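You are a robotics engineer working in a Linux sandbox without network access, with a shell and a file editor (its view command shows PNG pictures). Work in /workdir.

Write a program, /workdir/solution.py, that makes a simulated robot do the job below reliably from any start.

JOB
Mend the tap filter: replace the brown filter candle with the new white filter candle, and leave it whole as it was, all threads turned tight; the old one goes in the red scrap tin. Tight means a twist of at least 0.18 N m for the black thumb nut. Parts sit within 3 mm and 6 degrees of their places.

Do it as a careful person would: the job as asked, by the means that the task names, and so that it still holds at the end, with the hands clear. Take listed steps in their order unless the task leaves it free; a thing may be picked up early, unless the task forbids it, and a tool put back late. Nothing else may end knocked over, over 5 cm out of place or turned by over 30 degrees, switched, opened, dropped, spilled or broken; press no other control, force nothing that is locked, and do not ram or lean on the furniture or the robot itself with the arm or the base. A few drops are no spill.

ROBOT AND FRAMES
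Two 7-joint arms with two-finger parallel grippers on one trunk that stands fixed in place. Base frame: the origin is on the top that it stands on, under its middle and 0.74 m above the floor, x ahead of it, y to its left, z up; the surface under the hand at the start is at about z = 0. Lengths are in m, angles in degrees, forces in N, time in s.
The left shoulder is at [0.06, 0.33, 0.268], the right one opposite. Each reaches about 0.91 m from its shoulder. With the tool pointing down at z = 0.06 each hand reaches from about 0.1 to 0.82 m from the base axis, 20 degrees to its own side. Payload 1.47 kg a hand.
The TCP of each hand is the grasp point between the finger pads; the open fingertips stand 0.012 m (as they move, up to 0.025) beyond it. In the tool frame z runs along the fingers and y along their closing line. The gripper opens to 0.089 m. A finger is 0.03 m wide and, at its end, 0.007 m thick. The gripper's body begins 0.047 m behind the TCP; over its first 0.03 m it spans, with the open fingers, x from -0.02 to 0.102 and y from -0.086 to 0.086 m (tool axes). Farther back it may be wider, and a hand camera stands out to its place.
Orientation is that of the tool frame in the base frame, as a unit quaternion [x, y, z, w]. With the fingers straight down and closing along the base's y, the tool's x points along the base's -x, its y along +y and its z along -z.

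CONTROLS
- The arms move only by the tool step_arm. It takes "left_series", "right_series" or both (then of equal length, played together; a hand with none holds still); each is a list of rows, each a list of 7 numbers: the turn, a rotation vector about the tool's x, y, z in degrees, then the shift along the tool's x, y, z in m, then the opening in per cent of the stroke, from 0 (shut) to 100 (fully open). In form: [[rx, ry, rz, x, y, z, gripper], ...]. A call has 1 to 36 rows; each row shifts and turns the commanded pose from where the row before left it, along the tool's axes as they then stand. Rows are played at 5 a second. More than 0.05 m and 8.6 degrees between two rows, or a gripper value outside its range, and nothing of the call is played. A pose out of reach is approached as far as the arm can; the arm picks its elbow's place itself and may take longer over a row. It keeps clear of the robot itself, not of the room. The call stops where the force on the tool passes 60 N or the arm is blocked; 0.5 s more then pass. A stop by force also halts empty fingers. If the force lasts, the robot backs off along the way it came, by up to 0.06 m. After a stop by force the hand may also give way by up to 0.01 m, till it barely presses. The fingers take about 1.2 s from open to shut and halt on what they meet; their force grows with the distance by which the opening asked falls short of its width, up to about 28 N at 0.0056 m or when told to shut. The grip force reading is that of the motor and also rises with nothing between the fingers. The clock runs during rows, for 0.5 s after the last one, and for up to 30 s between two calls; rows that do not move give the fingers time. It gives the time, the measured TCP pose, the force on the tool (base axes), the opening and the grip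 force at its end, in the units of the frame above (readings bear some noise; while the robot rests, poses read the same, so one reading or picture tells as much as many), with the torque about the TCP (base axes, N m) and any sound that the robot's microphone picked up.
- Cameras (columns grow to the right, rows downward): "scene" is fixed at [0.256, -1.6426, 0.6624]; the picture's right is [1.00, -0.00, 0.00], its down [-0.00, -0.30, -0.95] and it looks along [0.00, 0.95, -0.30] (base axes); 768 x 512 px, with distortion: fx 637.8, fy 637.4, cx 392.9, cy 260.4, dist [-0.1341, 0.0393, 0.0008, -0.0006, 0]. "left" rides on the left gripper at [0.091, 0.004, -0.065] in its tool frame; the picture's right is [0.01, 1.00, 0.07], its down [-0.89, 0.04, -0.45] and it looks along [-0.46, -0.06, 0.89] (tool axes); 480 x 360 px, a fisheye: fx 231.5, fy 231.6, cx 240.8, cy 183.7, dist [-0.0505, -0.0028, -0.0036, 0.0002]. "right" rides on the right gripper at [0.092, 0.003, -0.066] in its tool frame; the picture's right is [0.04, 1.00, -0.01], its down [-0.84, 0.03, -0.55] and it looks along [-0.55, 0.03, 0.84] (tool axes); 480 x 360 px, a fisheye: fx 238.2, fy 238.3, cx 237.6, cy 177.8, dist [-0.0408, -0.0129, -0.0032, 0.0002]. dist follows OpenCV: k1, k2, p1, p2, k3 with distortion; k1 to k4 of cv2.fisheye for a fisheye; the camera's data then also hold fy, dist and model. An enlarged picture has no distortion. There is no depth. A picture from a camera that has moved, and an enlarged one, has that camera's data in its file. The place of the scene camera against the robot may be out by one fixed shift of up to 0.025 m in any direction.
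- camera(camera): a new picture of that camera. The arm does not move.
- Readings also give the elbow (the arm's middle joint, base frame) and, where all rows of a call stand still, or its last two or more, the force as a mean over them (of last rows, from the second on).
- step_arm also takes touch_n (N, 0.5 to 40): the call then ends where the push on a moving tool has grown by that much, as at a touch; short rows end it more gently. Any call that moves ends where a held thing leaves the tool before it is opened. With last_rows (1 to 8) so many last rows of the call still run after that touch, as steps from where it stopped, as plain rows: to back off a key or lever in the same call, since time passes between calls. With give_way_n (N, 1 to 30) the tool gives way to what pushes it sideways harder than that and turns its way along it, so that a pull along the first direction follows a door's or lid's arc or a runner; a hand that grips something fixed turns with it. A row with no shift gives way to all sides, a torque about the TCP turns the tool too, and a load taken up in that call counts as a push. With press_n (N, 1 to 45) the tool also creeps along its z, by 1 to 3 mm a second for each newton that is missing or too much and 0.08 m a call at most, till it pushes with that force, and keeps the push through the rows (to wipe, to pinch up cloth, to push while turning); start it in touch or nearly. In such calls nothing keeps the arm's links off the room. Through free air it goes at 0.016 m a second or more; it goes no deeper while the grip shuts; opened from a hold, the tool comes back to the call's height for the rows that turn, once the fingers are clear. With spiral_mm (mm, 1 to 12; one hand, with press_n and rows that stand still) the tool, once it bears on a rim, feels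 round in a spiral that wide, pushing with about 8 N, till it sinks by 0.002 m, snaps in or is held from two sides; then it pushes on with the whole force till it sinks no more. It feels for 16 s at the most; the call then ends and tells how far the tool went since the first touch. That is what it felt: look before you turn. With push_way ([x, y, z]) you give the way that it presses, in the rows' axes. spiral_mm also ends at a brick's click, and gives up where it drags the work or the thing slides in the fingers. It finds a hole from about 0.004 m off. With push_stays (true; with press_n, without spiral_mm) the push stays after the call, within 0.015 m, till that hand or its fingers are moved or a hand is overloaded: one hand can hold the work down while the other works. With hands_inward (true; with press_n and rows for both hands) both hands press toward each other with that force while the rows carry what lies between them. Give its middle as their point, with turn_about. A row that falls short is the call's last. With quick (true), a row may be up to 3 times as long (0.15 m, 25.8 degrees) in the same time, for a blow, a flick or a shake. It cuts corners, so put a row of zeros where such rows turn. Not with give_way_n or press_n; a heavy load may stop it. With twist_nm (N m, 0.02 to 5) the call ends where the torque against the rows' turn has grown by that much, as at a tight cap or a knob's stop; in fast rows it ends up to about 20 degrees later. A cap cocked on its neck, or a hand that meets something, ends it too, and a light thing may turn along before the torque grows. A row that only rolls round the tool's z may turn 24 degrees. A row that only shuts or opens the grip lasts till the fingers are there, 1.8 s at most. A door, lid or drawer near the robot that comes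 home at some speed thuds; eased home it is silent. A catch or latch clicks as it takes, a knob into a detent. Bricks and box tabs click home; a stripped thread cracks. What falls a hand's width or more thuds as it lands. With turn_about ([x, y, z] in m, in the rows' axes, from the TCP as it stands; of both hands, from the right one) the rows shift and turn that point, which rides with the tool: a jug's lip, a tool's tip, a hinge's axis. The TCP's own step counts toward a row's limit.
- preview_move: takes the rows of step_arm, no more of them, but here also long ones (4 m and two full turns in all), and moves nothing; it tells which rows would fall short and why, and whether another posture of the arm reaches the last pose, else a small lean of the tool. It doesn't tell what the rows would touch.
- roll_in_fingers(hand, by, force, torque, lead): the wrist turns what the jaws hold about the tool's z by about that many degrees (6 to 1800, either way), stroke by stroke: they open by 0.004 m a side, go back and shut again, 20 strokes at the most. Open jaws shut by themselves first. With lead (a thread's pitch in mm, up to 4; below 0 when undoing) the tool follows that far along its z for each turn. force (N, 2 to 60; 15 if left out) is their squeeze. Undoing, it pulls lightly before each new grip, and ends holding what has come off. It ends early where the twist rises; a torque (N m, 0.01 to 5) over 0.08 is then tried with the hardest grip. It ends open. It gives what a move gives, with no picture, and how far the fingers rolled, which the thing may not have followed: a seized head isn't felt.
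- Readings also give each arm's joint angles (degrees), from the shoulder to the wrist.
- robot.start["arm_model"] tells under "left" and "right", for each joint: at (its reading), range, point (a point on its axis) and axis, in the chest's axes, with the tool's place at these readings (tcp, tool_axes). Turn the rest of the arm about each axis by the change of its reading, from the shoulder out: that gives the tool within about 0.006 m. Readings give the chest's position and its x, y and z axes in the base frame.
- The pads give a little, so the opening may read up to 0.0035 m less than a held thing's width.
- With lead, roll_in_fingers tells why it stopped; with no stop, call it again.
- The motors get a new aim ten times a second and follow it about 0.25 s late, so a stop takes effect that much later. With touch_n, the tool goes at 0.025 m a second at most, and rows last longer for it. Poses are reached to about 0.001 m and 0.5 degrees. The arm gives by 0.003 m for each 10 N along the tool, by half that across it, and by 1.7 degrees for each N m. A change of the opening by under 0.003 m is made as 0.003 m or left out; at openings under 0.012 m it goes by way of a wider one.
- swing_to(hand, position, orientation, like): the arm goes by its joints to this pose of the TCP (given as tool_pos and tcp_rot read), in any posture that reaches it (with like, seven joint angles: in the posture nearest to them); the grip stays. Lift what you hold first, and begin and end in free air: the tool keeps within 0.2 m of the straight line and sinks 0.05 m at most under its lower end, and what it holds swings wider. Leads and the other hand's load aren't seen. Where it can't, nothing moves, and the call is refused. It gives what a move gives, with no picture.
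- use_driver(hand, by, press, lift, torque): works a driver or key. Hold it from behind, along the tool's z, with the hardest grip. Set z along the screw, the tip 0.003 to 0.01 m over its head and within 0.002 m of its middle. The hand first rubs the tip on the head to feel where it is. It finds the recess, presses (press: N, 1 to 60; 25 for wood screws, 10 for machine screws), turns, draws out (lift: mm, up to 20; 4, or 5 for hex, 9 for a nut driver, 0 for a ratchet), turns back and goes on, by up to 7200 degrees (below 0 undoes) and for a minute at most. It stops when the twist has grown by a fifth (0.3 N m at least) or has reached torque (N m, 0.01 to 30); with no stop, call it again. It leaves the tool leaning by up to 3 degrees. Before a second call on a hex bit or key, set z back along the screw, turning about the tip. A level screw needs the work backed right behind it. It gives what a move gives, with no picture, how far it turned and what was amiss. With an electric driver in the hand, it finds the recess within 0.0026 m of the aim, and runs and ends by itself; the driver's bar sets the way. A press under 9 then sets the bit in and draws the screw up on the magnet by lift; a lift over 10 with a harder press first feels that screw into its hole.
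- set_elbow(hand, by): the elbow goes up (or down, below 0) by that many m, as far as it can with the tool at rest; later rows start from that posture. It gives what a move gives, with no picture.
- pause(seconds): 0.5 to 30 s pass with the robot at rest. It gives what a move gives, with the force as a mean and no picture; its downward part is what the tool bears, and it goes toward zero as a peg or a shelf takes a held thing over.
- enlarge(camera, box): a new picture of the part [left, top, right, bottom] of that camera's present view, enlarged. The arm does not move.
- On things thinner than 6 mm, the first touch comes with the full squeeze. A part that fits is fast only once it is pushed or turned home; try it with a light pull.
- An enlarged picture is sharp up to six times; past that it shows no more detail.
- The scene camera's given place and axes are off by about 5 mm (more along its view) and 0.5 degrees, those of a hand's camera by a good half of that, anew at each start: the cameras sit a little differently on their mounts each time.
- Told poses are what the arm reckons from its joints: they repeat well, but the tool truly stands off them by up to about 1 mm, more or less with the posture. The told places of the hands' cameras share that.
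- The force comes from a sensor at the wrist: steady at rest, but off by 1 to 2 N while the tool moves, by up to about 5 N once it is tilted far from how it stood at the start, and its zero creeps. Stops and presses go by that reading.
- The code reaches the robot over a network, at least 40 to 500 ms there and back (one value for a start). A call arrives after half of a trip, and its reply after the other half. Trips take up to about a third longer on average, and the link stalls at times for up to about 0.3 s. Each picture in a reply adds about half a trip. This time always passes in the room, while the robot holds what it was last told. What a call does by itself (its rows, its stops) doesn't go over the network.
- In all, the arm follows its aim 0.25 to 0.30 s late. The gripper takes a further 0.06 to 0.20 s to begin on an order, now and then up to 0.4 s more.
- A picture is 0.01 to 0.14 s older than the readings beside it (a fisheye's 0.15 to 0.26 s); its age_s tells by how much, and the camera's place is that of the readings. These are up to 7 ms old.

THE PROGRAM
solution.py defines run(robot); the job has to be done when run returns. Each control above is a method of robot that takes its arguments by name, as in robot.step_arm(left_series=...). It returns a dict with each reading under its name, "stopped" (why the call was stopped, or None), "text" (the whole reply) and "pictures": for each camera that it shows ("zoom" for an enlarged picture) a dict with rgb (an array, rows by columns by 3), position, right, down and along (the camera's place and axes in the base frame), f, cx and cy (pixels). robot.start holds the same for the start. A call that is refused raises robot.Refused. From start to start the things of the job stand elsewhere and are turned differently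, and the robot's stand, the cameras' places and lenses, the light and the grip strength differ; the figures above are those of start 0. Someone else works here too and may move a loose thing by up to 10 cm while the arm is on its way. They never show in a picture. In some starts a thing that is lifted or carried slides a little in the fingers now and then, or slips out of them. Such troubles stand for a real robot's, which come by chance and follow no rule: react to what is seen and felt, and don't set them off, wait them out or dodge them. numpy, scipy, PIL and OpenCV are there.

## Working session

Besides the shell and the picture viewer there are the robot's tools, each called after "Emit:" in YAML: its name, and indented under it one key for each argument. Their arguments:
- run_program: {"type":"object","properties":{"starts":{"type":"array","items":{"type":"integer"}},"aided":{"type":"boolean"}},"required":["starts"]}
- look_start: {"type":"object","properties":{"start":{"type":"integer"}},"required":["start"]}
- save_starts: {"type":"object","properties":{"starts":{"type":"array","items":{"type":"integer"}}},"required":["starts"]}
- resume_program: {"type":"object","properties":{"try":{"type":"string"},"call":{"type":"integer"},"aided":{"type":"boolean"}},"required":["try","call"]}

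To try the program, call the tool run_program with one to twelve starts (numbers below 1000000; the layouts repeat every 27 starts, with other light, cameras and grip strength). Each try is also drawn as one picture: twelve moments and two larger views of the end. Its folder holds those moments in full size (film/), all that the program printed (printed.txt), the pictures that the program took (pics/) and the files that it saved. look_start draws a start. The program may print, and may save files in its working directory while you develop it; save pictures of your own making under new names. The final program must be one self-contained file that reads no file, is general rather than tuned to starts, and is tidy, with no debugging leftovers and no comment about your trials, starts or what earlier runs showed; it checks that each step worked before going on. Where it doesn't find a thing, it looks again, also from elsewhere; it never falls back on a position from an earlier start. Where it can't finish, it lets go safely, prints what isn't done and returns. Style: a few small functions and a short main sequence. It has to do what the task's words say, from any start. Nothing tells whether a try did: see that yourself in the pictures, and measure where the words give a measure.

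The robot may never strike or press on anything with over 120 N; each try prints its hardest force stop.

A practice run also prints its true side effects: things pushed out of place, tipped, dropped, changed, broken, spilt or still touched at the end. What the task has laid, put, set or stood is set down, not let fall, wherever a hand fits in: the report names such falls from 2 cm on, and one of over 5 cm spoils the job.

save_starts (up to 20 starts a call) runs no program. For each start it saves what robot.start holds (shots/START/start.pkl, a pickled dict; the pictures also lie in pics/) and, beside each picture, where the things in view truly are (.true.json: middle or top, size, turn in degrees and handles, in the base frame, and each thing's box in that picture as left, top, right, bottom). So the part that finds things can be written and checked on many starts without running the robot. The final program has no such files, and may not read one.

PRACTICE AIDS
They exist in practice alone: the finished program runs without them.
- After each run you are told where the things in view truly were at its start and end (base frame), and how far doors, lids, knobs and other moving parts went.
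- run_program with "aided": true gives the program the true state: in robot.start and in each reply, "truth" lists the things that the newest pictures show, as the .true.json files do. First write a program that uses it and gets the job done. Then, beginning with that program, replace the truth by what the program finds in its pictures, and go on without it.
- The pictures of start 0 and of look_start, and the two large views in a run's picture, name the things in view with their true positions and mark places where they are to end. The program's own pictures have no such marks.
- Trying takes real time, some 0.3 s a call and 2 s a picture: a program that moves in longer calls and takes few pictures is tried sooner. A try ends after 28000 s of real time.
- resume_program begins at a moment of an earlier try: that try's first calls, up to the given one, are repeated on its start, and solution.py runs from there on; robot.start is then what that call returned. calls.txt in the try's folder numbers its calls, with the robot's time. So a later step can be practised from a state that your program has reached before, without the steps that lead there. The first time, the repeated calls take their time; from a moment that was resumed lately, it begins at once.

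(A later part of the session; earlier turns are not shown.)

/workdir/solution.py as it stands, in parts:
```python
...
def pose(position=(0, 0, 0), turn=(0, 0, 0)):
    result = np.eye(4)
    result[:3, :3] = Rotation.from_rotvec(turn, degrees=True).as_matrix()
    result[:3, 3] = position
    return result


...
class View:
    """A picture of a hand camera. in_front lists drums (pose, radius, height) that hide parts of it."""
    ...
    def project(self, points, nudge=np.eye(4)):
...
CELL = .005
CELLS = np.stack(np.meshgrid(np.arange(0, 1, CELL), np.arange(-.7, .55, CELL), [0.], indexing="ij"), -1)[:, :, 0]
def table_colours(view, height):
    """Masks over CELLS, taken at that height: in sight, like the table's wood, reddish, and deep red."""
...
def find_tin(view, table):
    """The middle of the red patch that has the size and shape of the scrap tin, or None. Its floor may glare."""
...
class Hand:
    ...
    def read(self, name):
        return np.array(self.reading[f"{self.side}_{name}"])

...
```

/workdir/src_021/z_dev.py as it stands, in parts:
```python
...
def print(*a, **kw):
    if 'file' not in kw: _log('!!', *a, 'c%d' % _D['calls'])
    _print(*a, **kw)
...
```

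Emit:
run_program:
  starts: [1025,1026,1027,1028,1029,1030,1031,1032,1033,1034,1035,1036]
  aided: false

```text
start 1025: the program ran to its end; ended at 630 s after 354 calls; force stops 0; side effects: none; picture: runs/022_start1025/film.png
truly, at the start (base frame, m): blue filter foot middle [0.344, -0.178, 0.084], turned 0.0 degrees; white filter candle middle [0.235, -0.027, 0.054], turned 97.0 degrees; clear filter tube middle [0.344, -0.178, 0.08], turned 0.0 degrees; blue filter lid middle [0.344, -0.178, 0.139], turned 0.0 degrees; black thumb nut middle [0.344, -0.178, 0.161], turned -124.0 degrees; brown filter candle middle [0.344, -0.178, 0.08], turned 0.0 degrees; scrap top [0.523, -0.323, 0.002], turned -12.0 degrees; tap filter leaflet middle [0.573, 0.097, 0.131], turned -43.0 degrees; candle board middle [0.19, -0.015, 0.011], turned -53.0 degrees; red scrap tin middle [0.523, -0.323, 0.012], turned -12.0 degrees
truly, at the end (base frame, m): blue filter foot middle [0.345, -0.18, 0.084], turned -1.0 degrees; white filter candle middle [0.345, -0.18, 0.08], turned 66.0 degrees; clear filter tube middle [0.345, -0.179, 0.08], turned 13.0 degrees; blue filter lid middle [0.345, -0.18, 0.138], turned -138.0 degrees; black thumb nut middle [0.345, -0.18, 0.158], turned 107.0 degrees; brown filter candle middle [0.524, -0.323, 0.047], turned 106.0 degrees; scrap top [0.524, -0.323, 0.002], turned -12.0 degrees

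start 1026: the program ran to its end; ended at 763 s after 393 calls; force stops 0; side effects: none; picture: runs/022_start1026/film.png
truly, at the start (base frame, m): blue filter foot middle [0.282, -0.153, 0.089], turned -46.0 degrees; white filter candle middle [0.141, 0.051, 0.058], turned -46.0 degrees; clear filter tube middle [0.282, -0.153, 0.086], turned -46.0 degrees; blue filter lid middle [0.282, -0.153, 0.147], turned -46.0 degrees; black thumb nut middle [0.282, -0.153, 0.169], turned -44.0 degrees; brown filter candle middle [0.282, -0.153, 0.086], turned -46.0 degrees; scrap top [0.405, -0.312, 0.004], turned -52.0 degrees; tap filter leaflet middle [0.502, 0.04, 0.133], turned -60.0 degrees; red scrap tin middle [0.405, -0.312, 0.014], turned -52.0 degrees; candle board middle [0.166, 0.056, 0.013], turned -11.0 degrees
truly, at the end (base frame, m): blue filter foot middle [0.284, -0.155, 0.089], turned -47.0 degrees; white filter candle middle [0.284, -0.155, 0.086], turned -94.0 degrees; clear filter tube middle [0.284, -0.155, 0.086], turned -48.0 degrees; blue filter lid middle [0.284, -0.155, 0.147], turned -48.0 degrees; black thumb nut middle [0.284, -0.155, 0.168], turned 3.0 degrees; brown filter candle middle [0.405, -0.311, 0.051], turned 1.0 degrees; scrap top [0.405, -0.312, 0.004], turned -52.0 degrees
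truly, parts that move: brown gift mailer right outer wall turns from 90 (shut) to 0 (open) degrees: -0 at the start, -0 to -0 on the way, -0 at the end; brown gift mailer front wall turns from 90 (shut) to 0 (open) degrees: 0 at the start, 0 to 0 on the way, 0 at the end

start 1027: the program ran to its end; ended at 629 s after 357 calls; force stops 0; side effects: none; picture: runs/022_start1027/film.png
truly, at the start (base frame, m): blue filter foot middle [0.293, -0.035, 0.074], turned -111.0 degrees; white filter candle middle [0.295, 0.269, 0.045], turned -171.0 degrees; clear filter tube middle [0.293, -0.035, 0.071], turned -111.0 degrees; blue filter lid middle [0.293, -0.035, 0.127], turned -111.0 degrees; black thumb nut middle [0.293, -0.035, 0.146], turned -111.0 degrees; brown filter candle middle [0.293, -0.035, 0.071], turned -111.0 degrees; scrap top [0.308, -0.267, -0.004], turned -76.0 degrees; red scrap tin middle [0.308, -0.267, 0.007], turned -76.0 degrees; tap filter leaflet middle [0.595, -0.05, 0.125], turned -85.0 degrees; candle board middle [0.314, 0.246, 0.004], turned -66.0 degrees
truly, at the end (base frame, m): blue filter foot middle [0.294, -0.039, 0.074], turned -114.0 degrees; white filter candle middle [0.294, -0.039, 0.071], turned 156.0 degrees; clear filter tube middle [0.293, -0.038, 0.071], turned -114.0 degrees; blue filter lid middle [0.293, -0.038, 0.127], turned -146.0 degrees; black thumb nut middle [0.294, -0.039, 0.146], turned -74.0 degrees; brown filter candle middle [0.308, -0.268, 0.04], turned -115.0 degrees; scrap top [0.308, -0.267, -0.004], turned -76.0 degrees; pink wrapped soap middle [0.27, 0.609, 0.01], turned -69.0 degrees; folded red t-shirt middle [0.078, 0.705, 0.002], turned -91.0 degrees
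truly, parts that move: brown gift mailer front wall turns from 90 (shut) to 0 (open) degrees: 0 at the start, 0 to 0 on the way, 0 at the end; brown gift mailer right inner wall turns from 90 (shut) to 0 (open) degrees: 0 at the start, 0 to 0 on the way, 0 at the end

start 1028: the program ran to its end; ended at 638 s after 355 calls; force stops 0; side effects: none; picture: runs/022_start1028/film.png
truly, at the start (base frame, m): blue filter foot middle [0.25, -0.084, 0.083], turned -152.0 degrees; white filter candle middle [0.168, 0.149, 0.054], turned -161.0 degrees; clear filter tube middle [0.25, -0.084, 0.08], turned -152.0 degrees; blue filter lid middle [0.25, -0.084, 0.138], turned -152.0 degrees; black thumb nut middle [0.25, -0.084, 0.157], turned -152.0 degrees; brown filter candle middle [0.25, -0.084, 0.08], turned -152.0 degrees; scrap top [0.218, -0.306, 0.003], turned -82.0 degrees; tap filter leaflet middle [0.493, -0.106, 0.131], turned -89.0 degrees; red scrap tin middle [0.218, -0.306, 0.015], turned -82.0 degrees
truly, at the end (base frame, m): blue filter foot middle [0.25, -0.085, 0.083], turned -153.0 degrees; white filter candle middle [0.25, -0.085, 0.08], turned -175.0 degrees; clear filter tube middle [0.25, -0.085, 0.08], turned -173.0 degrees; blue filter lid middle [0.251, -0.085, 0.137], turned -142.0 degrees; black thumb nut middle [0.25, -0.085, 0.157], turned -143.0 degrees; brown filter candle middle [0.219, -0.308, 0.048], turned -154.0 degrees; scrap top [0.218, -0.306, 0.003], turned -82.0 degrees; pink wrapped soap middle [0.089, 0.572, 0.017], turned 97.0 degrees
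truly, parts that move: brown gift mailer back wall turns from 90 (shut) to 0 (open) degrees: -0 at the start, -0 to -0 on the way, -0 at the end; brown gift mailer lid turns from 90 (shut) to 0 (open) degrees: -0 at the start, -0 to -0 on the way, -0 at the end; brown gift mailer right lid wing turns from 90 (shut) to 0 (open) degrees: 0 at the start, 0 to 0 on the way, 0 at the end

start 1029: the program ran to its end; ended at 705 s after 380 calls; force stops 0; side effects: none; picture: runs/022_start1029/film.png
truly, at the start (base frame, m): blue filter foot middle [0.17, -0.036, 0.085], turned -132.0 degrees; white filter candle middle [0.238, 0.215, 0.054], turned -100.0 degrees; clear filter tube middle [0.17, -0.036, 0.081], turned -132.0 degrees; blue filter lid middle [0.17, -0.036, 0.14], turned -132.0 degrees; black thumb nut middle [0.17, -0.036, 0.16], turned -132.0 degrees; brown filter candle middle [0.17, -0.036, 0.081], turned -132.0 degrees; scrap top [0.204, -0.252, 0.003], turned -66.0 degrees; tap filter leaflet middle [0.531, -0.036, 0.131], turned -85.0 degrees; candle board middle [0.219, 0.19, 0.012], turned -79.0 degrees; red scrap tin middle [0.204, -0.252, 0.014], turned -66.0 degrees
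truly, at the end (base frame, m): blue filter foot middle [0.171, -0.038, 0.085], turned -134.0 degrees; white filter candle middle [0.17, -0.037, 0.081], turned -111.0 degrees; clear filter tube middle [0.17, -0.038, 0.081], turned -119.0 degrees; blue filter lid middle [0.17, -0.038, 0.14], turned -155.0 degrees; black thumb nut middle [0.171, -0.038, 0.16], turned -79.0 degrees; brown filter candle middle [0.196, -0.257, 0.048], turned -117.0 degrees; scrap top [0.204, -0.252, 0.003], turned -66.0 degrees; pink wrapped soap middle [0.149, 0.581, 0.009], turned -58.0 degrees; folded red t-shirt middle [0.004, 0.68, 0.009], turned -92.0 degrees

start 1030: the program ran to its end; ended at 629 s after 359 calls; force stops 0; side effects: none; picture: runs/022_start1030/film.png
truly, at the start (base frame, m): blue filter foot middle [0.386, -0.273, 0.08], turned -39.0 degrees; white filter candle middle [0.235, -0.096, 0.049], turned -12.0 degrees; clear filter tube middle [0.386, -0.273, 0.076], turned -39.0 degrees; blue filter lid middle [0.386, -0.273, 0.136], turned -39.0 degrees; black thumb nut middle [0.386, -0.273, 0.159], turned -161.0 degrees; brown filter candle middle [0.386, -0.273, 0.076], turned -39.0 degrees; scrap top [0.495, -0.43, -0.005], turned -45.0 degrees; tap filter leaflet middle [0.588, -0.078, 0.124], turned -65.0 degrees; candle board middle [0.269, -0.077, 0.004], turned -62.0 degrees; red scrap tin middle [0.495, -0.43, 0.005], turned -45.0 degrees
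truly, at the end (base frame, m): blue filter foot middle [0.386, -0.282, 0.08], turned -44.0 degrees; white filter candle middle [0.387, -0.282, 0.076], turned -62.0 degrees; clear filter tube middle [0.387, -0.281, 0.076], turned -45.0 degrees; blue filter lid middle [0.387, -0.282, 0.136], turned -46.0 degrees; black thumb nut middle [0.386, -0.282, 0.157], turned 138.0 degrees; brown filter candle middle [0.495, -0.431, 0.042], turned -52.0 degrees; scrap top [0.495, -0.43, -0.005], turned -45.0 degrees
truly, parts that move: brown gift mailer front wall turns from 90 (shut) to 0 (open) degrees: 0 at the start, 0 to 0 on the way, 0 at the end; brown gift mailer lid turns from 90 (shut) to 0 (open) degrees: -0 at the start, -0 to -0 on the way, -0 at the end; brown gift mailer right lid wing turns from 90 (shut) to 0 (open) degrees: 0 at the start, 0 to 0 on the way, 0 at the end

start 1031: the program ran to its end; ended at 883 s after 438 calls; force stops 0; side effects: none; picture: runs/022_start1031/film.png
truly, at the start (base frame, m): blue filter foot middle [0.308, -0.107, 0.083], turned -16.0 degrees; white filter candle middle [0.158, 0.082, 0.053], turned 28.0 degrees; clear filter tube middle [0.308, -0.107, 0.08], turned -16.0 degrees; blue filter lid middle [0.308, -0.107, 0.136], turned -16.0 degrees; black thumb nut middle [0.308, -0.107, 0.157], turned 175.0 degrees; brown filter candle middle [0.308, -0.107, 0.08], turned -16.0 degrees; scrap top [0.375, -0.329, 0.003], turned -64.0 degrees; tap filter leaflet middle [0.543, 0.015, 0.132], turned -56.0 degrees; red scrap tin middle [0.375, -0.329, 0.015], turned -64.0 degrees; candle board middle [0.182, 0.079, 0.012], turned -57.0 degrees
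truly, at the end (base frame, m): blue filter foot middle [0.31, -0.115, 0.083], turned -24.0 degrees; white filter candle middle [0.31, -0.115, 0.08], turned -11.0 degrees; clear filter tube middle [0.31, -0.115, 0.079], turned -32.0 degrees; blue filter lid middle [0.309, -0.115, 0.136], turned -57.0 degrees; black thumb nut middle [0.31, -0.115, 0.156], turned 176.0 degrees; brown filter candle middle [0.374, -0.329, 0.047], turned 90.0 degrees; scrap top [0.375, -0.329, 0.003], turned -64.0 degrees
truly, parts that move: brown gift mailer lid turns from 90 (shut) to 0 (open) degrees: -0 at the start, -0 to -0 on the way, -0 at the end
Setback: the clear tube left the fingers.
Setback: the clear tube is not where it was.

start 1032: the program ran to its end; ended at 781 s after 435 calls; force stops 0; side effects: none; picture: runs/022_start1032/film.png
truly, at the start (base frame, m): blue filter foot middle [0.207, -0.047, 0.075], turned -31.0 degrees; white filter candle middle [0.192, 0.121, 0.046], turned -178.0 degrees; clear filter tube middle [0.207, -0.047, 0.072], turned -31.0 degrees; blue filter lid middle [0.207, -0.047, 0.129], turned -31.0 degrees; black thumb nut middle [0.207, -0.047, 0.149], turned -31.0 degrees; brown filter candle middle [0.207, -0.047, 0.072], turned -31.0 degrees; scrap top [0.3, -0.317, -0.004], turned -74.0 degrees; tap filter leaflet middle [0.505, -0.038, 0.124], turned -78.0 degrees; candle board middle [0.157, 0.151, 0.004], turned -83.0 degrees; red scrap tin middle [0.3, -0.317, 0.008], turned -74.0 degrees
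truly, at the end (base frame, m): blue filter foot middle [0.208, -0.05, 0.075], turned -32.0 degrees; white filter candle middle [0.207, -0.05, 0.072], turned -121.0 degrees; clear filter tube middle [0.207, -0.05, 0.072], turned -32.0 degrees; blue filter lid middle [0.207, -0.05, 0.129], turned -36.0 degrees; black thumb nut middle [0.208, -0.05, 0.149], turned 16.0 degrees; brown filter candle middle [0.299, -0.32, 0.04], turned 47.0 degrees; scrap top [0.3, -0.317, -0.004], turned -74.0 degrees; pink wrapped soap middle [0.069, 0.549, 0.002], turned 58.0 degrees
truly, parts that move: brown gift mailer front wall turns from 90 (shut) to 0 (open) degrees: 0 at the start, 0 to 0 on the way, 0 at the end; brown gift mailer right front ear turns from 90 (shut) to 0 (open) degrees: -0 at the start, -0 to -0 on the way, -0 at the end; brown gift mailer left front ear turns from 90 (shut) to 0 (open) degrees: -0 at the start, -0 to -0 on the way, -0 at the end
Setback: the white candle left the fingers.

start 1033: the program ran to its end; ended at 795 s after 397 calls; force stops 0; side effects: none; picture: runs/022_start1033/film.png
truly, at the start (base frame, m): blue filter foot middle [0.51, 0.093, 0.08], turned -2.0 degrees; white filter candle middle [0.322, -0.035, 0.049], turned -107.0 degrees; clear filter tube middle [0.51, 0.093, 0.077], turned -2.0 degrees; blue filter lid middle [0.51, 0.093, 0.137], turned -2.0 degrees; black thumb nut middle [0.51, 0.093, 0.16], turned -10.0 degrees; brown filter candle middle [0.51, 0.093, 0.077], turned -2.0 degrees; scrap top [0.786, 0.022, -0.004], turned 3.0 degrees; tap filter leaflet middle [0.555, 0.32, 0.124], turned 0.0 degrees; candle board middle [0.264, -0.018, 0.005], turned 30.0 degrees
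truly, at the end (base frame, m): blue filter foot middle [0.51, 0.093, 0.08], turned -2.0 degrees; white filter candle middle [0.51, 0.093, 0.077], turned -77.0 degrees; clear filter tube middle [0.51, 0.093, 0.077], turned -66.0 degrees; blue filter lid middle [0.51, 0.092, 0.137], turned -14.0 degrees; black thumb nut middle [0.51, 0.093, 0.158], turned 50.0 degrees; brown filter candle middle [0.788, 0.02, 0.043], turned -9.0 degrees; scrap top [0.786, 0.022, -0.004], turned 3.0 degrees
truly, parts that move: brown gift mailer back wall turns from 90 (shut) to 0 (open) degrees: -0 at the start, -0 to -0 on the way, -0 at the end; brown gift mailer lid turns from 90 (shut) to 0 (open) degrees: -0 at the start, -0 to -0 on the way, -0 at the end; brown gift mailer left outer wall turns from 90 (shut) to 0 (open) degrees: -0 at the start, -0 to -0 on the way, -0 at the end
Setback: the brown candle left the fingers.

start 1034: the program ran to its end; ended at 630 s after 362 calls; force stops 0; side effects: none; picture: runs/022_start1034/film.png
truly, at the start (base frame, m): blue filter foot middle [0.434, -0.098, 0.08], turned -84.0 degrees; white filter candle middle [0.191, -0.056, 0.049], turned 146.0 degrees; clear filter tube middle [0.434, -0.098, 0.076], turned -84.0 degrees; blue filter lid middle [0.434, -0.098, 0.135], turned -84.0 degrees; black thumb nut middle [0.434, -0.098, 0.157], turned -85.0 degrees; brown filter candle middle [0.434, -0.098, 0.076], turned -84.0 degrees; scrap top [0.592, -0.308, -0.003], turned -46.0 degrees; candle board middle [0.244, -0.072, 0.006], turned -49.0 degrees; tap filter leaflet middle [0.633, 0.031, 0.126], turned -32.0 degrees
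truly, at the end (base frame, m): blue filter foot middle [0.438, -0.106, 0.08], turned -87.0 degrees; white filter candle middle [0.437, -0.106, 0.076], turned 129.0 degrees; clear filter tube middle [0.438, -0.105, 0.076], turned -88.0 degrees; blue filter lid middle [0.437, -0.106, 0.135], turned -88.0 degrees; black thumb nut middle [0.438, -0.106, 0.155], turned 62.0 degrees; brown filter candle middle [0.593, -0.308, 0.043], turned -129.0 degrees; scrap top [0.592, -0.308, -0.003], turned -46.0 degrees

start 1035: the program ran to its end; ended at 1016 s after 503 calls; force stops 0; side effects: tf worn on the floor; tf worn was dropped, not set down; picture: runs/022_start1035/film.png
truly, at the start (base frame, m): blue filter foot middle [0.299, -0.11, 0.076], turned 18.0 degrees; white filter candle middle [0.112, 0.076, 0.047], turned -28.0 degrees; clear filter tube middle [0.299, -0.11, 0.073], turned 18.0 degrees; blue filter lid middle [0.299, -0.11, 0.13], turned 18.0 degrees; black thumb nut middle [0.299, -0.11, 0.152], turned -109.0 degrees; brown filter candle middle [0.299, -0.11, 0.073], turned 18.0 degrees; scrap top [0.479, -0.23, -0.003], turned -60.0 degrees; tap filter leaflet middle [0.508, 0.109, 0.125], turned -34.0 degrees; red scrap tin middle [0.479, -0.23, 0.007], turned -60.0 degrees
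truly, at the end (base frame, m): blue filter foot middle [0.299, -0.111, 0.076], turned 18.0 degrees; white filter candle middle [0.112, 0.076, 0.047], turned -28.0 degrees; clear filter tube middle [0.336, -0.244, 0.043], turned -47.0 degrees; blue filter lid middle [0.435, -0.089, 0.004], turned 33.0 degrees; black thumb nut middle [0.28, 0.026, 0.001], turned 76.0 degrees; brown filter candle middle [-0.132, -0.73, -0.731], turned 144.0 degrees; scrap top [0.479, -0.23, -0.003], turned -60.0 degrees
truly, parts that move: brown gift mailer right outer wall turns from 90 (shut) to 0 (open) degrees: -0 at the start, -0 to -0 on the way, -0 at the end; brown gift mailer right inner wall turns from 90 (shut) to 0 (open) degrees: 0 at the start, 0 to 0 on the way, 0 at the end; brown gift mailer left outer wall turns from 90 (shut) to 0 (open) degrees: -0 at the start, -0 to -0 on the way, -0 at the end; brown gift mailer back wall turns from 90 (shut) to 0 (open) degrees: -0 at the start, -0 to -0 on the way, -0 at the end; brown gift mailer lid turns from 90 (shut) to 0 (open) degrees: -0 at the start, -0 to -0 on the way, -0 at the end
Setback: the brown candle is not where it was.
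Setback: the brown candle was not found.
Setback: the brown candle was not found.
Setback: the brown candle was not found.
Setback: the brown candle was not found.
Setback: the brown candle was not found.
Setback: the brown candle was not found.
Setback: the right hand did not get where it was sent.
Setback: the brown candle was not found.
Setback: the brown candle was not found.
Not done: scrap brown candle
Not done: put on white candle
Not done: put on clear tube
Not done: put on lid
Not done: put on thumb nut
Not done: tighten
Not done: check filter

start 1036: the program ran to its end; ended at 627 s after 355 calls; force stops 0; side effects: none; picture: runs/022_start1036/film.png
truly, at the start (base frame, m): blue filter foot middle [0.308, -0.293, 0.086], turned -97.0 degrees; white filter candle middle [0.283, -0.117, 0.056], turned -75.0 degrees; clear filter tube middle [0.308, -0.293, 0.083], turned -97.0 degrees; blue filter lid middle [0.308, -0.293, 0.141], turned -97.0 degrees; black thumb nut middle [0.308, -0.293, 0.162], turned -126.0 degrees; brown filter candle middle [0.308, -0.293, 0.083], turned -97.0 degrees; scrap top [0.513, -0.463, 0.004], turned -18.0 degrees; red scrap tin middle [0.513, -0.463, 0.015], turned -18.0 degrees; candle board middle [0.249, -0.089, 0.013], turned -63.0 degrees; tap filter leaflet middle [0.593, -0.049, 0.132], turned -43.0 degrees
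truly, at the end (base frame, m): blue filter foot middle [0.305, -0.289, 0.086], turned -98.0 degrees; white filter candle middle [0.306, -0.289, 0.083], turned -107.0 degrees; clear filter tube middle [0.306, -0.289, 0.083], turned -98.0 degrees; blue filter lid middle [0.306, -0.288, 0.141], turned -128.0 degrees; black thumb nut middle [0.305, -0.289, 0.161], turned 83.0 degrees; brown filter candle middle [0.514, -0.464, 0.049], turned -6.0 degrees; scrap top [0.513, -0.463, 0.004], turned -18.0 degrees
truly, parts that move: brown gift mailer right outer wall turns from 90 (shut) to 0 (open) degrees: -0 at the start, -0 to -0 on the way, -0 at the end
```

```bash
cd /workdir && cp solution.py final_022.py && cp -r src src_022 && ls runs/022_start1035 runs/022_start1035/pics | head -150; cat runs/022_start1035/printed.txt; cut -c1-230 runs/022_start1035/calls.txt | sed -n 150,240p
```

```text
runs/022_start1035:
calls.txt
film
film.png
pics
printed.txt
solution.py

runs/022_start1035/pics:
000_left.json
000_left.png
000_right.json
000_right.png
000_scene.json
000_scene.png
013_left.json
013_left.png
016_left.json
016_left.png
024_right.json
024_right.png
028_right.json
028_right.png
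032_right.json
032_right.png
040_right.json
040_right.png
041_zoom.json
041_zoom.png
045_right.json
045_right.png
046_zoom.json
046_zoom.png
049_right.json
049_right.png
050_zoom.json
050_zoom.png
054_right.json
054_right.png
055_zoom.json
055_zoom.png
059_right.json
059_right.png
060_zoom.json
060_zoom.png
066_right.json
066_right.png
067_zoom.json
067_zoom.png
126_right.json
126_right.png
127_zoom.json
127_zoom.png
138_right.json
138_right.png
139_zoom.json
139_zoom.png
149_right.json
149_right.png
150_zoom.json
150_zoom.png
161_right.json
161_right.png
162_zoom.json
162_zoom.png
172_right.json
172_right.png
173_zoom.json
173_zoom.png
184_right.json
184_right.png
185_zoom.json
185_zoom.png
195_right.json
195_right.png
196_zoom.json
196_zoom.png
203_right.json
203_right.png
204_zoom.json
204_zoom.png
212_right.json
212_right.png
213_zoom.json
213_zoom.png
226_right.json
226_right.png
229_right.json
229_right.png
232_right.json
232_right.png
238_right.json
238_right.png
243_right.json
243_right.png
244_zoom.json
244_zoom.png
247_right.json
247_right.png
248_zoom.json
248_zoom.png
251_right.json
251_right.png
252_zoom.json
252_zoom.png
255_right.json
255_right.png
256_zoom.json
256_zoom.png
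267_right.json
267_right.png
270_right.json
270_right.png
274_right.json
274_right.png
277_right.json
277_right.png
282_right.json
282_right.png
283_zoom.json
283_zoom.png
286_right.json
286_right.png
287_zoom.json
287_zoom.png
290_right.json
290_right.png
291_zoom.json
291_zoom.png
294_right.json
294_right.png
295_zoom.json
295_zoom.png
306_right.json
306_right.png
311_right.json
311_right.png
317_right.json
317_right.png
322_right.json
322_right.png
326_right.json
326_right.png
327_zoom.json
327_zoom.png
330_right.json
330_right.png
331_zoom.json
331_zoom.png
334_right.json
Setback: the brown candle is not where it was.
Setback: the brown candle was not found.
Setback: the brown candle was not found.
Setback: the brown candle was not found.
Setback: the brown candle was not found.
Setback: the brown candle was not found.
Setback: the brown candle was not found.
Setback: the right hand did not get where it was sent.
Setback: the brown candle was not found.
Setback: the brown candle was not found.
Not done: scrap brown candle
Not done: put on white candle
Not done: put on clear tube
Not done: put on lid
Not done: put on thumb nut
Not done: tighten
Not done: check filter
150 272.8 s step_arm
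151 275.9 s step_arm
152 276.6 s step_arm
153 277.6 s step_arm
154 278.6 s pause
155 278.7 s camera
156 278.9 s enlarge
157 280.2 s step_arm
158 284.2 s step_arm
159 285.6 s step_arm
160 289.0 s step_arm
161 292.0 s step_arm
162 292.8 s step_arm
163 293.5 s step_arm
164 294.6 s pause
165 294.6 s camera
166 294.8 s enlarge
167 302.9 s step_arm
168 303.7 s step_arm
169 311.4 s step_arm
170 314.6 s step_arm
171 315.7 s pause
172 315.7 s camera
173 315.9 s enlarge
174 316.9 s step_arm
175 318.8 s step_arm
176 320.8 s step_arm
177 322.0 s step_arm
178 323.0 s step_arm
179 324.0 s pause
180 324.1 s camera
181 324.2 s enlarge
182 325.5 s step_arm
183 326.4 s step_arm
184 329.2 s step_arm
185 330.9 s swing_to
186 337.1 s step_arm
187 339.4 s step_arm
188 342.7 s swing_to
189 344.4 s step_arm
190 345.2 s step_arm
191 346.2 s step_arm
192 347.2 s pause
193 347.3 s camera
194 350.6 s step_arm
195 351.6 s pause
196 351.6 s camera
197 354.6 s step_arm
198 355.6 s pause
199 355.7 s camera
200 360.2 s step_arm
201 361.0 s step_arm
202 362.7 s step_arm
203 363.9 s pause
204 363.9 s camera
205 394.2 s step_arm
206 395.4 s step_arm
207 396.5 s pause
208 396.5 s camera
209 396.6 s enlarge
210 399.8 s step_arm
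211 400.9 s pause
212 400.9 s camera
213 401.0 s enlarge
214 404.1 s step_arm
215 405.2 s pause
216 405.2 s camera
217 405.3 s enlarge
218 408.8 s step_arm
219 409.8 s pause
220 409.9 s camera
221 410.0 s enlarge
222 414.2 s step_arm
223 415.0 s step_arm
224 417.2 s step_arm
225 419.7 s swing_to
226 425.9 s step_arm
227 427.5 s step_arm
228 430.7 s swing_to
229 432.7 s step_arm
230 433.7 s pause
231 433.8 s camera
232 436.9 s step_arm
233 438.0 s pause
234 438.0 s camera
235 441.1 s step_arm
236 442.2 s pause
237 442.2 s camera
238 445.4 s step_arm
239 446.4 s pause
240 446.5 s camera
```

View /workdir/runs/022_start1035/film.png

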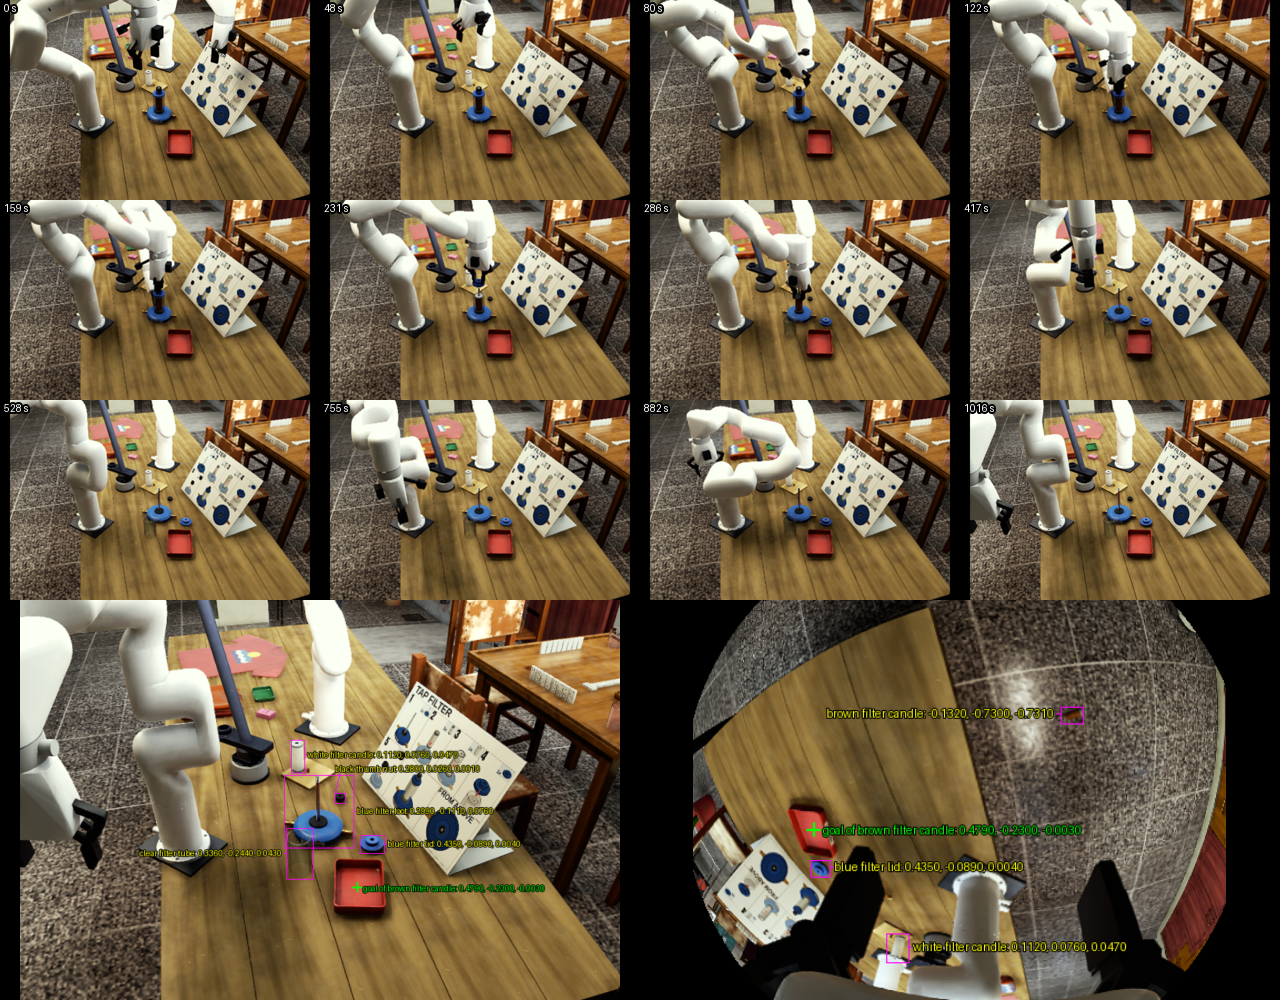

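```bash
cd /workdir && cat montage.py; python3 - <<'E'
from PIL import Image, ImageDraw
import glob
names=['195_right','196_zoom','203_right','204_zoom','212_right','213_zoom','226_right','229_right','232_right']
W=Image.new('RGB',(480*3,360*3))
for i,n in enumerate(names):
    im=Image.open(f'runs/022_start1035/pics/{n}.png').convert('RGB'); im.thumbnail((480,360))
    ImageDraw.Draw(im).text((3,3),n,fill=(255,255,0))
    W.paste(im,(480*(i%3),360*(i//3)))
W.save('v/m1035.png')
E
```

```text
import sys,cv2,numpy as np
def montage(files,out,cols,scale=1.0,label=True):
    ims=[]
    for f in files:
        im=cv2.imread(f) if isinstance(f,str) else f
        im=cv2.resize(im,None,fx=scale,fy=scale,interpolation=cv2.INTER_AREA if scale<1 else cv2.INTER_CUBIC)
        if label and isinstance(f,str): cv2.putText(im,f[-40:],(3,12),0,0.4,(0,255,255),1)
        ims.append(im)
    h=max(i.shape[0] for i in ims);w=max(i.shape[1] for i in ims)
    rows=(len(ims)+cols-1)//cols
    M=np.zeros((rows*h,cols*w,3),np.uint8)
    for k,i in enumerate(ims):
        M[k//cols*h:k//cols*h+i.shape[0],k%cols*w:k%cols*w+i.shape[1]]=i
    cv2.imwrite(out,M)
if __name__=='__main__':
    montage(sys.argv[4:],sys.argv[1],int(sys.argv[2]),float(sys.argv[3]))
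```

View /workdir/v/m1035.png

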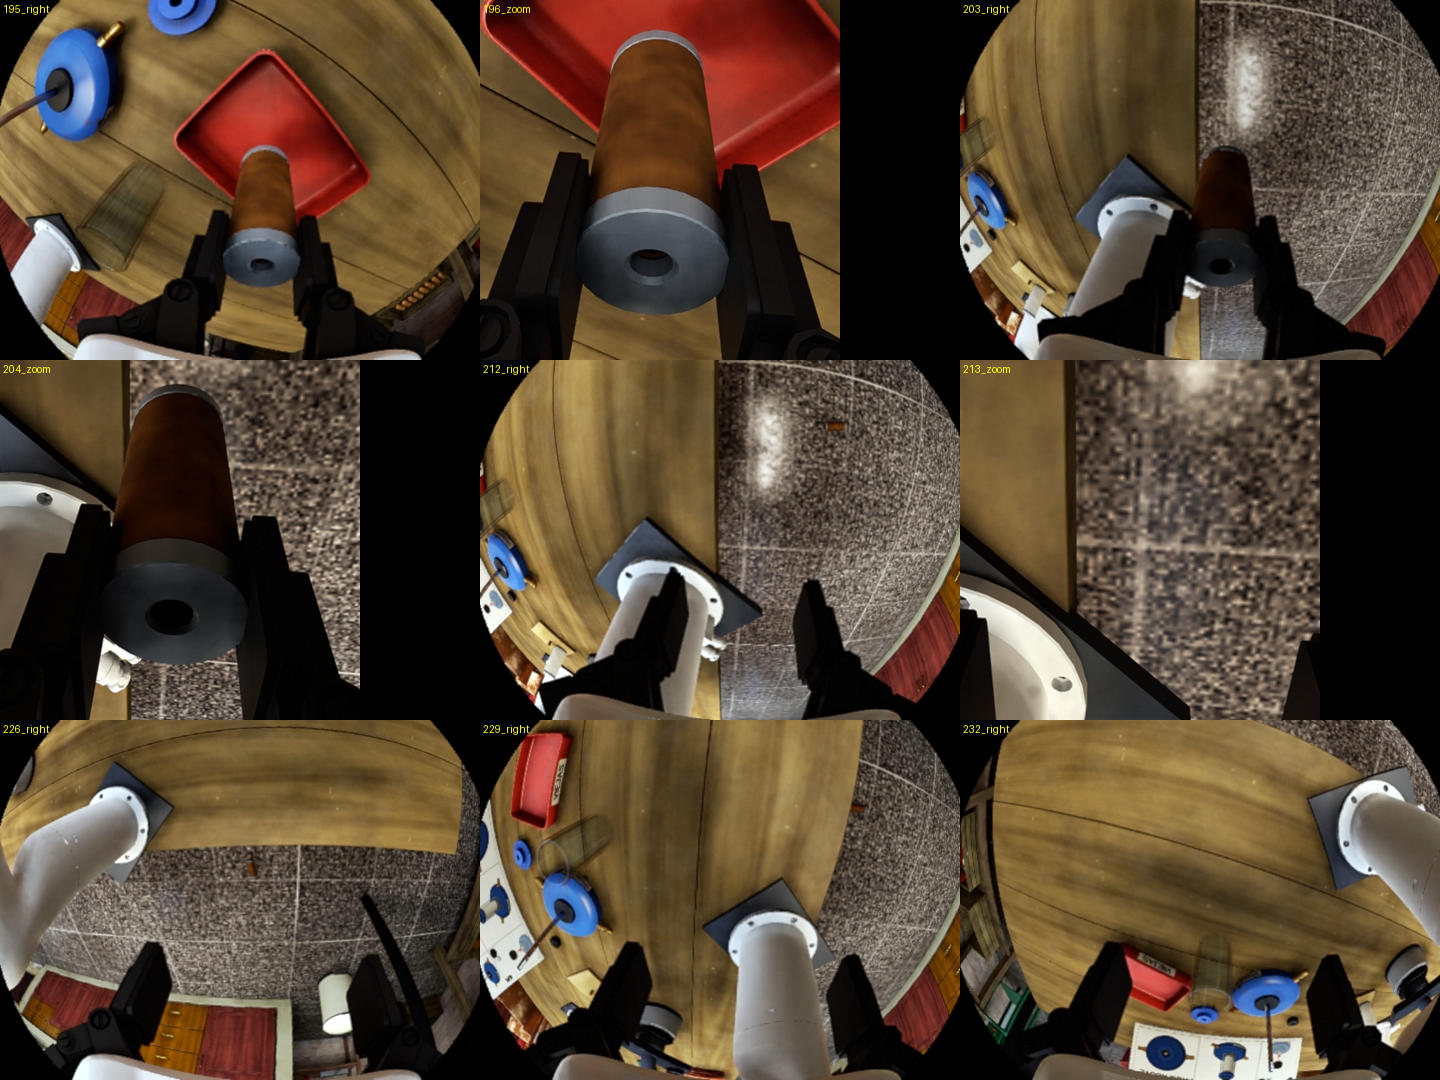

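```bash
cd /workdir && cat runs/022_start1035/pics/195_right.json; cat t28.py | head -40; grep -l find_tin t*.py; cat src/z_dev.py
```

```text
{"position": [0.4891, -0.1409, 0.1922], "right": [0.9663, -0.2411, -0.0894], "down": [-0.1646, -0.8471, 0.5053], "along": [-0.1976, -0.4735, -0.8583], "f": 248.9, "cx": 244.6, "cy": 174.9, "fy": 249.1, "dist": [-0.0541, -0.0091, -0.0035, 0.0004], "model": "fisheye", "age_s": 0.212}from dev import *
import os
from multiprocessing import Pool
def one(run):
    out=[]
    for r in records(run):
        if r['kind']=='fit' and 'camera' in r['kw']:
            T=r['truth'].get('blue filter foot')
            if not T: continue
            V=[unpack(v) for v in r['views']]; sh=[Drum(*d) for d in r['shape']]
            a=Fit(*r['result']); b=best_fit(V,sh,[pose(x)@r['frame'] for x in grid(.004,.004)],*r['a'],**r['kw'])
            e=lambda f:(norm(f.frame[:2,3]-T['centre'][:2])*1000,abs(f.scale*sh[0].radius/.0624-sum(T['size'])/.472)*100)
            out.append((a.support,b.support,*e(a),*e(b),norm((a.correction-b.correction)[:3,3])*1000))
    return out
with Pool(2) as P: R=np.array(sum(P.map(one,[r for r in sorted(os.listdir('runs')) if r[:3] in ('015','016','020')]),[]))
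np.set_printoptions(precision=2,suppress=True)
print(len(R),'support old,new | old err mm, scale % | new err, scale | cam diff'); print('min',R.min(0)); print('mean',R.mean(0)); print('max',R.max(0))
t2.py
t3.py
t5.py


# ================================================================ DEV ONLY
import pickle as _pk, time as _time, traceback as _tb
_D = dict(calls=0, truth={}, bench=None, n=0, clock=0)
_NAMES = {'brown candle': 'brown filter candle', 'white candle': 'white filter candle', 'clear tube': 'clear filter tube', 'lid': 'blue filter lid', 'thumb nut': 'black thumb nut'}
def _log(*a):
    with open('log.txt', 'a') as f: print(*a, file=f)
def _mm(v): return (np.array(v) * 1000).round(1).tolist()
class _Robot:
    def __init__(s, r):
        s.r, s.start, s.Refused = r, r.start, r.Refused
        s.note(r.start)
    def note(s, rep):
        for t in rep.get('truth') or []:
            o = _D['truth'].get(t['name'])
            if 'centre' in t and o and (norm(np.subtract(o['centre'], t['centre'])) > .0025 or abs(o.get('tilt', 0) - t.get('tilt', 0)) > 1 or ('foot' in t['name'] and abs(o['yaw'] - t['yaw']) > 1)):
                _log('  T', t['name'], o['centre'], '->', t['centre'], 'yaw', t.get('yaw'), 'tilt', t.get('tilt'))
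            _D['truth'][t['name']] = t
    def __getattr__(s, name):
        def call(**kw):
            try: rep = getattr(s.r, name)(**kw)
            except s.r.Refused as e:
                _log('!! REFUSED', name, e); raise
            _D['calls'] += 1; _D['clock'] = rep.get('clock', _D['clock'])
            if name in ('step_arm', 'swing_to', 'roll_in_fingers'):
                k = kw.get('hand') or ('left' if 'left_series' in kw else 'right')
                tool = pose(rep[k + '_tool_pos'], Rotation.from_quat(rep[k + '_tcp_rot']).as_rotvec(degrees=True))
                o = {a: b for a, b in kw.items() if a in ('touch_n', 'twist_nm', 'press_n', 'spiral_mm')}
                ex = [l[:150] for l in rep['text'].split('\n') if not l.startswith(('left_', 'right_', 'chest', 'clock', 'right joints', 'left joints', 'stopped in', 'stops so'))]
                _log('   c%d' % _D['calls'], 't%.0f' % rep['clock'], k[0], name[:5], len(kw.get(k + '_series', [])), *o.items(), rep[k + '_tool_pos'], 'h%.0f l%.1f' % (heading_of(tool), 180 - tilt_of(tool[:3, 2])), 'F', rep[k + '_force'], 'Tz', rep[k + '_wrist_torque'][2], 'w', rep[k + '_grip_width'], 'j', np.round(rep[k + '_joint angles']).astype(int).tolist(), ('STOP ' + rep['stopped'][11:90]) if rep['stopped'] else '', *(['EXTRA'] + ex if ex else []))
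            if name in ('camera', 'enlarge'): s.note(rep)
            return rep
        return call
def _pack(v):
    if hasattr(v, '_id'): return dict(ref=v._id, in_front=v.in_front)
    v._id = _D['ids'] = _D.get('ids', 0) + 1
    p = dict(v.picture); p['rgb'] = cv2.imencode('.jpg', p['rgb'], [cv2.IMWRITE_JPEG_QUALITY, 97, cv2.IMWRITE_JPEG_SAMPLING_FACTOR, cv2.IMWRITE_JPEG_SAMPLING_FACTOR_444])[1]
    return dict(picture=p, tool=v.tool, opening=v.opening, camera=v.camera, in_front=v.in_front, id=v._id)
def _dump(kind, **kw):
    _D['n'] += 1
    with open('data.pkl', 'ab') as f: _pk.dump(dict(kind=kind, n=_D['n'], call=_D['calls'], truth=dict(_D['truth']), ctx=_D.get('ctx'), **kw), f)
    return _D['n']
_fit, _search = fit, search
def fit(views, shape, frame, *a, **kw):
    r = _fit(views, shape, frame, *a, **kw)
    n = _dump('fit', views=[_pack(v) for v in views], shape=[tuple(d) for d in shape], frame=frame, a=a, kw=kw, result=tuple(r))
    _log('  fit#%d' % n, 'support %.2f' % r.support, 'moved', _mm((r.frame - frame)[:3, 3]), *(['scale %.4f' % r.scale, 'cam', _mm(r.correction[:3, 3]), turn_of(r.correction).round(2)] if 'camera' in kw else []))
    return r
def search(views, shape, frames, shifts, *a):
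    r = _search(views, shape, frames, shifts, *a)
    if a and len(shifts) > 100: return r
    n = _dump('search', views=[_pack(v) for v in views], shape=[tuple(d) for d in shape], frames=np.array(frames, 'f'), shifts=shifts.astype('f'), result=r)
    _log('  search#%d' % n, len(frames), 'score %.2f' % r[0], _mm(r[1][:3, 3]))
    return r
def _cmp(part, frame):
    t = _D['truth'].get(_NAMES[part.name])
    return ('err', _mm(transform(frame, UP * part.height / 2) - t['centre']), 'tilt %.1f' % tilt_of(frame[:3, 2]), 'true', t['tilt']) if t else ()
def _cmpfoot(b):
    t = _D['truth'].get('blue filter foot')
    return ('err', _mm(b.foot[:3, 3] - [*t['centre'][:2], t['foot_top_z'][0]]), 'scale %.3f true %.3f' % (b.scale, sum(t['size']) / .472)) if t else (_mm(b.foot[:3, 3]), '%.3f' % b.scale)
def _wrap(owner, name, after=None, head=False):
    f = owner[name] if isinstance(owner, dict) else getattr(owner, name)
    def g(*a, **kw):
        tag = ' '.join([name] + [getattr(x, 'name', None) or getattr(x, 'side', '') for x in a if isinstance(x, (Part, Hand))])
        if head: _log('#' * head, tag, 'c%d t%.0f' % (_D['calls'], _D['clock']))
        old = _D.get('ctx'); _D['ctx'] = tag + ''.join(' ' + x.load.name for x in a if isinstance(x, Hand) and x.load)
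        try: r = f(*a, **kw)
        finally: _D['ctx'] = old
        if after: _log(' =', tag, *after(r, *a))
        return r
    g.__name__, g.__doc__ = f.__name__, f.__doc__
    if isinstance(owner, dict): owner[name] = g
    else: setattr(owner, name, g)
_G = globals()
_wrap(_G, 'measure', lambda r, b, *a: _cmpfoot(b))
_wrap(_G, 'touch_table', lambda r, b, *a: _cmpfoot(b), 2)
_wrap(_G, 'survey', lambda r, b: (*_cmpfoot(b), *_cmp(b.new, b.new.frame), b.tin.round(3), _D['truth'].get('scrap', {}).get('top')), 2)
_wrap(_G, 'locate_filter', lambda r, b, *a: _cmpfoot(b)[:2])
_wrap(_G, 'locate', lambda r, b, h, p: () if p in b.stack else _cmp(p, p.frame))
_wrap(_G, 'seek', lambda r, b, p: ('stack' * (p in b.stack), *_cmp(p, b.frame_of(p))), 1)
_wrap(_G, 'check_hold', lambda r, h, *a: (h.load.name, 'hold', _mm((h.hold - h.load.hold())[:3, 3]), 'axis', np.degrees(h.hold[:2, 2]).round(1), *_cmp(h.load, h.tool @ h.hold)))
_wrap(_G, 'lower', lambda r, *a: ['%.1f' % (r * 1000)])
_wrap(_G, 'find_tin', lambda r, *a: [r if r is None else r.round(3)])
_wrap(_G, 'take', lambda r, *a: [r.side, 'lean %.0f' % (180 - tilt_of(r.hold[:3, 2]))])
for _n in 'unscrew tighten check_filter take_off scrap put_on'.split(): _wrap(_G, _n, head=2)
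for _n in 'hand_over park thread_on steady let_go'.split(): _wrap(_G, _n, head=1)
_print = print
def print(*a, **kw):
    if 'file' not in kw: _log('!!', *a, 'c%d' % _D['calls'])
    _print(*a, **kw)
_persist = persist
def persist(bench, step, *things):
    state = {k: v for k, v in vars(bench).items() if k in ('foot', 'scale', 'tin', 'board', 'free', 'tall')}
    state.update(parts=[dict(vars(p), shape=[tuple(d) for d in p.shape]) for p in bench.parts], stack=[bench.parts.index(p) for p in bench.stack],
                 hands={k: {a: getattr(h, a) for a in ('aim', 'opening', 'resting', 'correction')} for k, h in bench.hands.items()})
    _dump('state', state=state, step=step.__name__)
    return _persist(bench, step, *things)
_run = run
def run(robot):
    t = _time.time()
    try: _run(_Robot(robot))
    except Exception as e:
        _log('!! CRASH', _tb.format_exc()); print('CRASH', repr(e))
    _log('END real %.0f s cpu %.0f' % (_time.time() - t, _time.process_time()))
```

```bash
cd /workdir && cat dev.py; cat > t29.py <<'E'
import json
exec(open('solution.py').read())
def load(path, opening=.035, in_front=()):
    p=json.load(open(path[:-4]+'.json')); p['rgb']=cv2.imread(path)[:,:,::-1].copy()
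    cam=pose(p['position']); cam[:3,:3]=np.transpose([p['right'],p['down'],p['along']])
    t=pose([.091,.003,-.066]); t[:3,:3]=np.transpose([[0,1,0],[-.866,0,-.5],[-.5,0,.866]])
    return View(p,cam@inv(t),opening,np.eye(4),in_front)
if __name__=='__main__':
    v=load('runs/022_start1035/pics/195_right.png')
    for table in (-.007,-.006,-.008):
        _,_,reddish,red=table_colours(v,table+.02)
        filled = ndimage.binary_fill_holes(ndimage.binary_closing(reddish, iterations=2))
        patches, count = ndimage.label(ndimage.binary_opening(filled, iterations=2))
        for patch in (patches == index + 1 for index in range(count)):
            middle, sides, _ = cv2.minAreaRect(CELLS[patch][:, :2].astype(np.float32))
            print(table,np.round(middle,3),np.round(sides,3),red[patch].mean().round(2),(patch.sum()*CELL**2/np.prod(sides)).round(2), v.project(np.array([*middle,table+.02])).round())
        print(find_tin(v,table))
E
python3 t29.py
```

```text
import json, glob, pickle, time, sys
exec(''.join(open(f).read() for f in sorted(glob.glob('/workdir/src/[a-y]_*.py'))))
from montage import montage
def load(f):
    d=json.load(open(f.replace('.png','.json')))
    d={k:(np.array(v) if isinstance(v,list) else v) for k,v in d.items()}
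    d['rgb']=cv2.imread(f)[:,:,::-1].copy(); return d
def fake_view(p, opening=0.089, corr=np.eye(4)):
    v=View(p,np.eye(4),opening,corr)
    m=pose((0.091,0.003,-0.065)); m[:3,:3]=np.transpose([[0,1,0],[-.866,0,-.5],[-.5,0,.866]])
    v.tool=v.camera@inv(m); return v
def sc(shape,s,z=0,edges=None): return [Drum(d.radius*s,(d.low+z)*s,(d.high+z)*s,d.edges if edges is None else edges,d.solid) for d in shape]
def draw(view,shape,frame,size=1,nudge=np.eye(4),k=1):
    im=cv2.resize(view.picture['rgb'][:,:,::-1],None,fx=k,fy=k,interpolation=cv2.INTER_CUBIC)
    p,_=outline(shape,frame,view,.0015)
    for u in view.project(transform(frame,p*size),nudge):
        u=np.round((u+.5)*k-.5).astype(int); cv2.circle(im,tuple(int(x) for x in np.clip(u,-9,9999)),1,(0,255,0),-1)
    return im
def records(run):
    out=[]
    with open(f'/workdir/runs/{run}/data.pkl','rb') as f:
        while True:
            try: out.append(pickle.load(f))
            except EOFError: break
    ids={}
    for r in out:
        for i,v in enumerate(r.get('views',[])):
            if 'id' in v: ids[v['id']]=v
            if 'ref' in v: r['views'][i]=dict(ids[v['ref']],in_front=v['in_front'])
    return out
def unpack(v):
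    p=dict(v['picture']); p['rgb']=cv2.imdecode(p['rgb'],1)
    w=View(p,v['tool'],v['opening'],np.eye(4),v.get('in_front',())); w.told=w.camera; w.camera=v['camera']; return w
def mm(v): return (np.array(v)*1000).round(1)
class _Rob:
    Refused=KeyError; start=pickle.load(open('/workdir/shots/1/start.pkl','rb'))
def bench_of(st):
    b=Bench(_Rob)
    for k in ('foot','scale','tin','board','free','tall'): setattr(b,k,st[k])
    for p,d in zip(b.parts,st['parts']):
        p.rescale(st['scale']); p.frame=d['frame']; p.seat=d['seat']
    b.stack=[b.parts[i] for i in st['stack']]
    return b
NAMES={'brown candle':'brown filter candle','white candle':'white filter candle','clear tube':'clear filter tube','lid':'blue filter lid','thumb nut':'black thumb nut'}
-0.007 [ 0.065 -0.48 ] [0.195 0.091] 0.95 0.83 [ 99. 299.]
-0.007 [ 0.478 -0.23 ] [0.112 0.147] 0.96 0.76 [277. 159.]
-0.007 [ 0.808 -0.588] [0.028 0.021] 0.0 1.25 [452. 288.]
-0.007 [ 0.85  -0.517] [0.033 0.162] 0.13 0.7 [476. 261.]
None
-0.006 [ 0.067 -0.479] [0.199 0.091] 0.93 0.83 [ 99. 300.]
-0.006 [ 0.478 -0.23 ] [0.112 0.147] 0.95 0.75 [277. 159.]
-0.006 [ 0.805 -0.585] [0.028 0.021] 0.0 1.29 [452. 288.]
-0.006 [ 0.814 -0.471] [0.032 0.042] 0.3 1.11 [475. 252.]
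-0.006 [ 0.877 -0.554] [0.02 0.08] 0.0 0.99 [477. 268.]
None
-0.008 [ 0.065 -0.48 ] [0.196 0.091] 0.93 0.83 [ 99. 299.]
-0.008 [ 0.478 -0.231] [0.113 0.148] 0.96 0.76 [278. 159.]
-0.008 [ 0.808 -0.588] [0.028 0.021] 0.0 1.33 [452. 288.]
-0.008 [ 0.822 -0.483] [0.033 0.06 ] 0.25 0.86 [475. 254.]
-0.008 [ 0.879 -0.554] [0.02  0.068] 0.0 1.03 [477. 267.]
None
```

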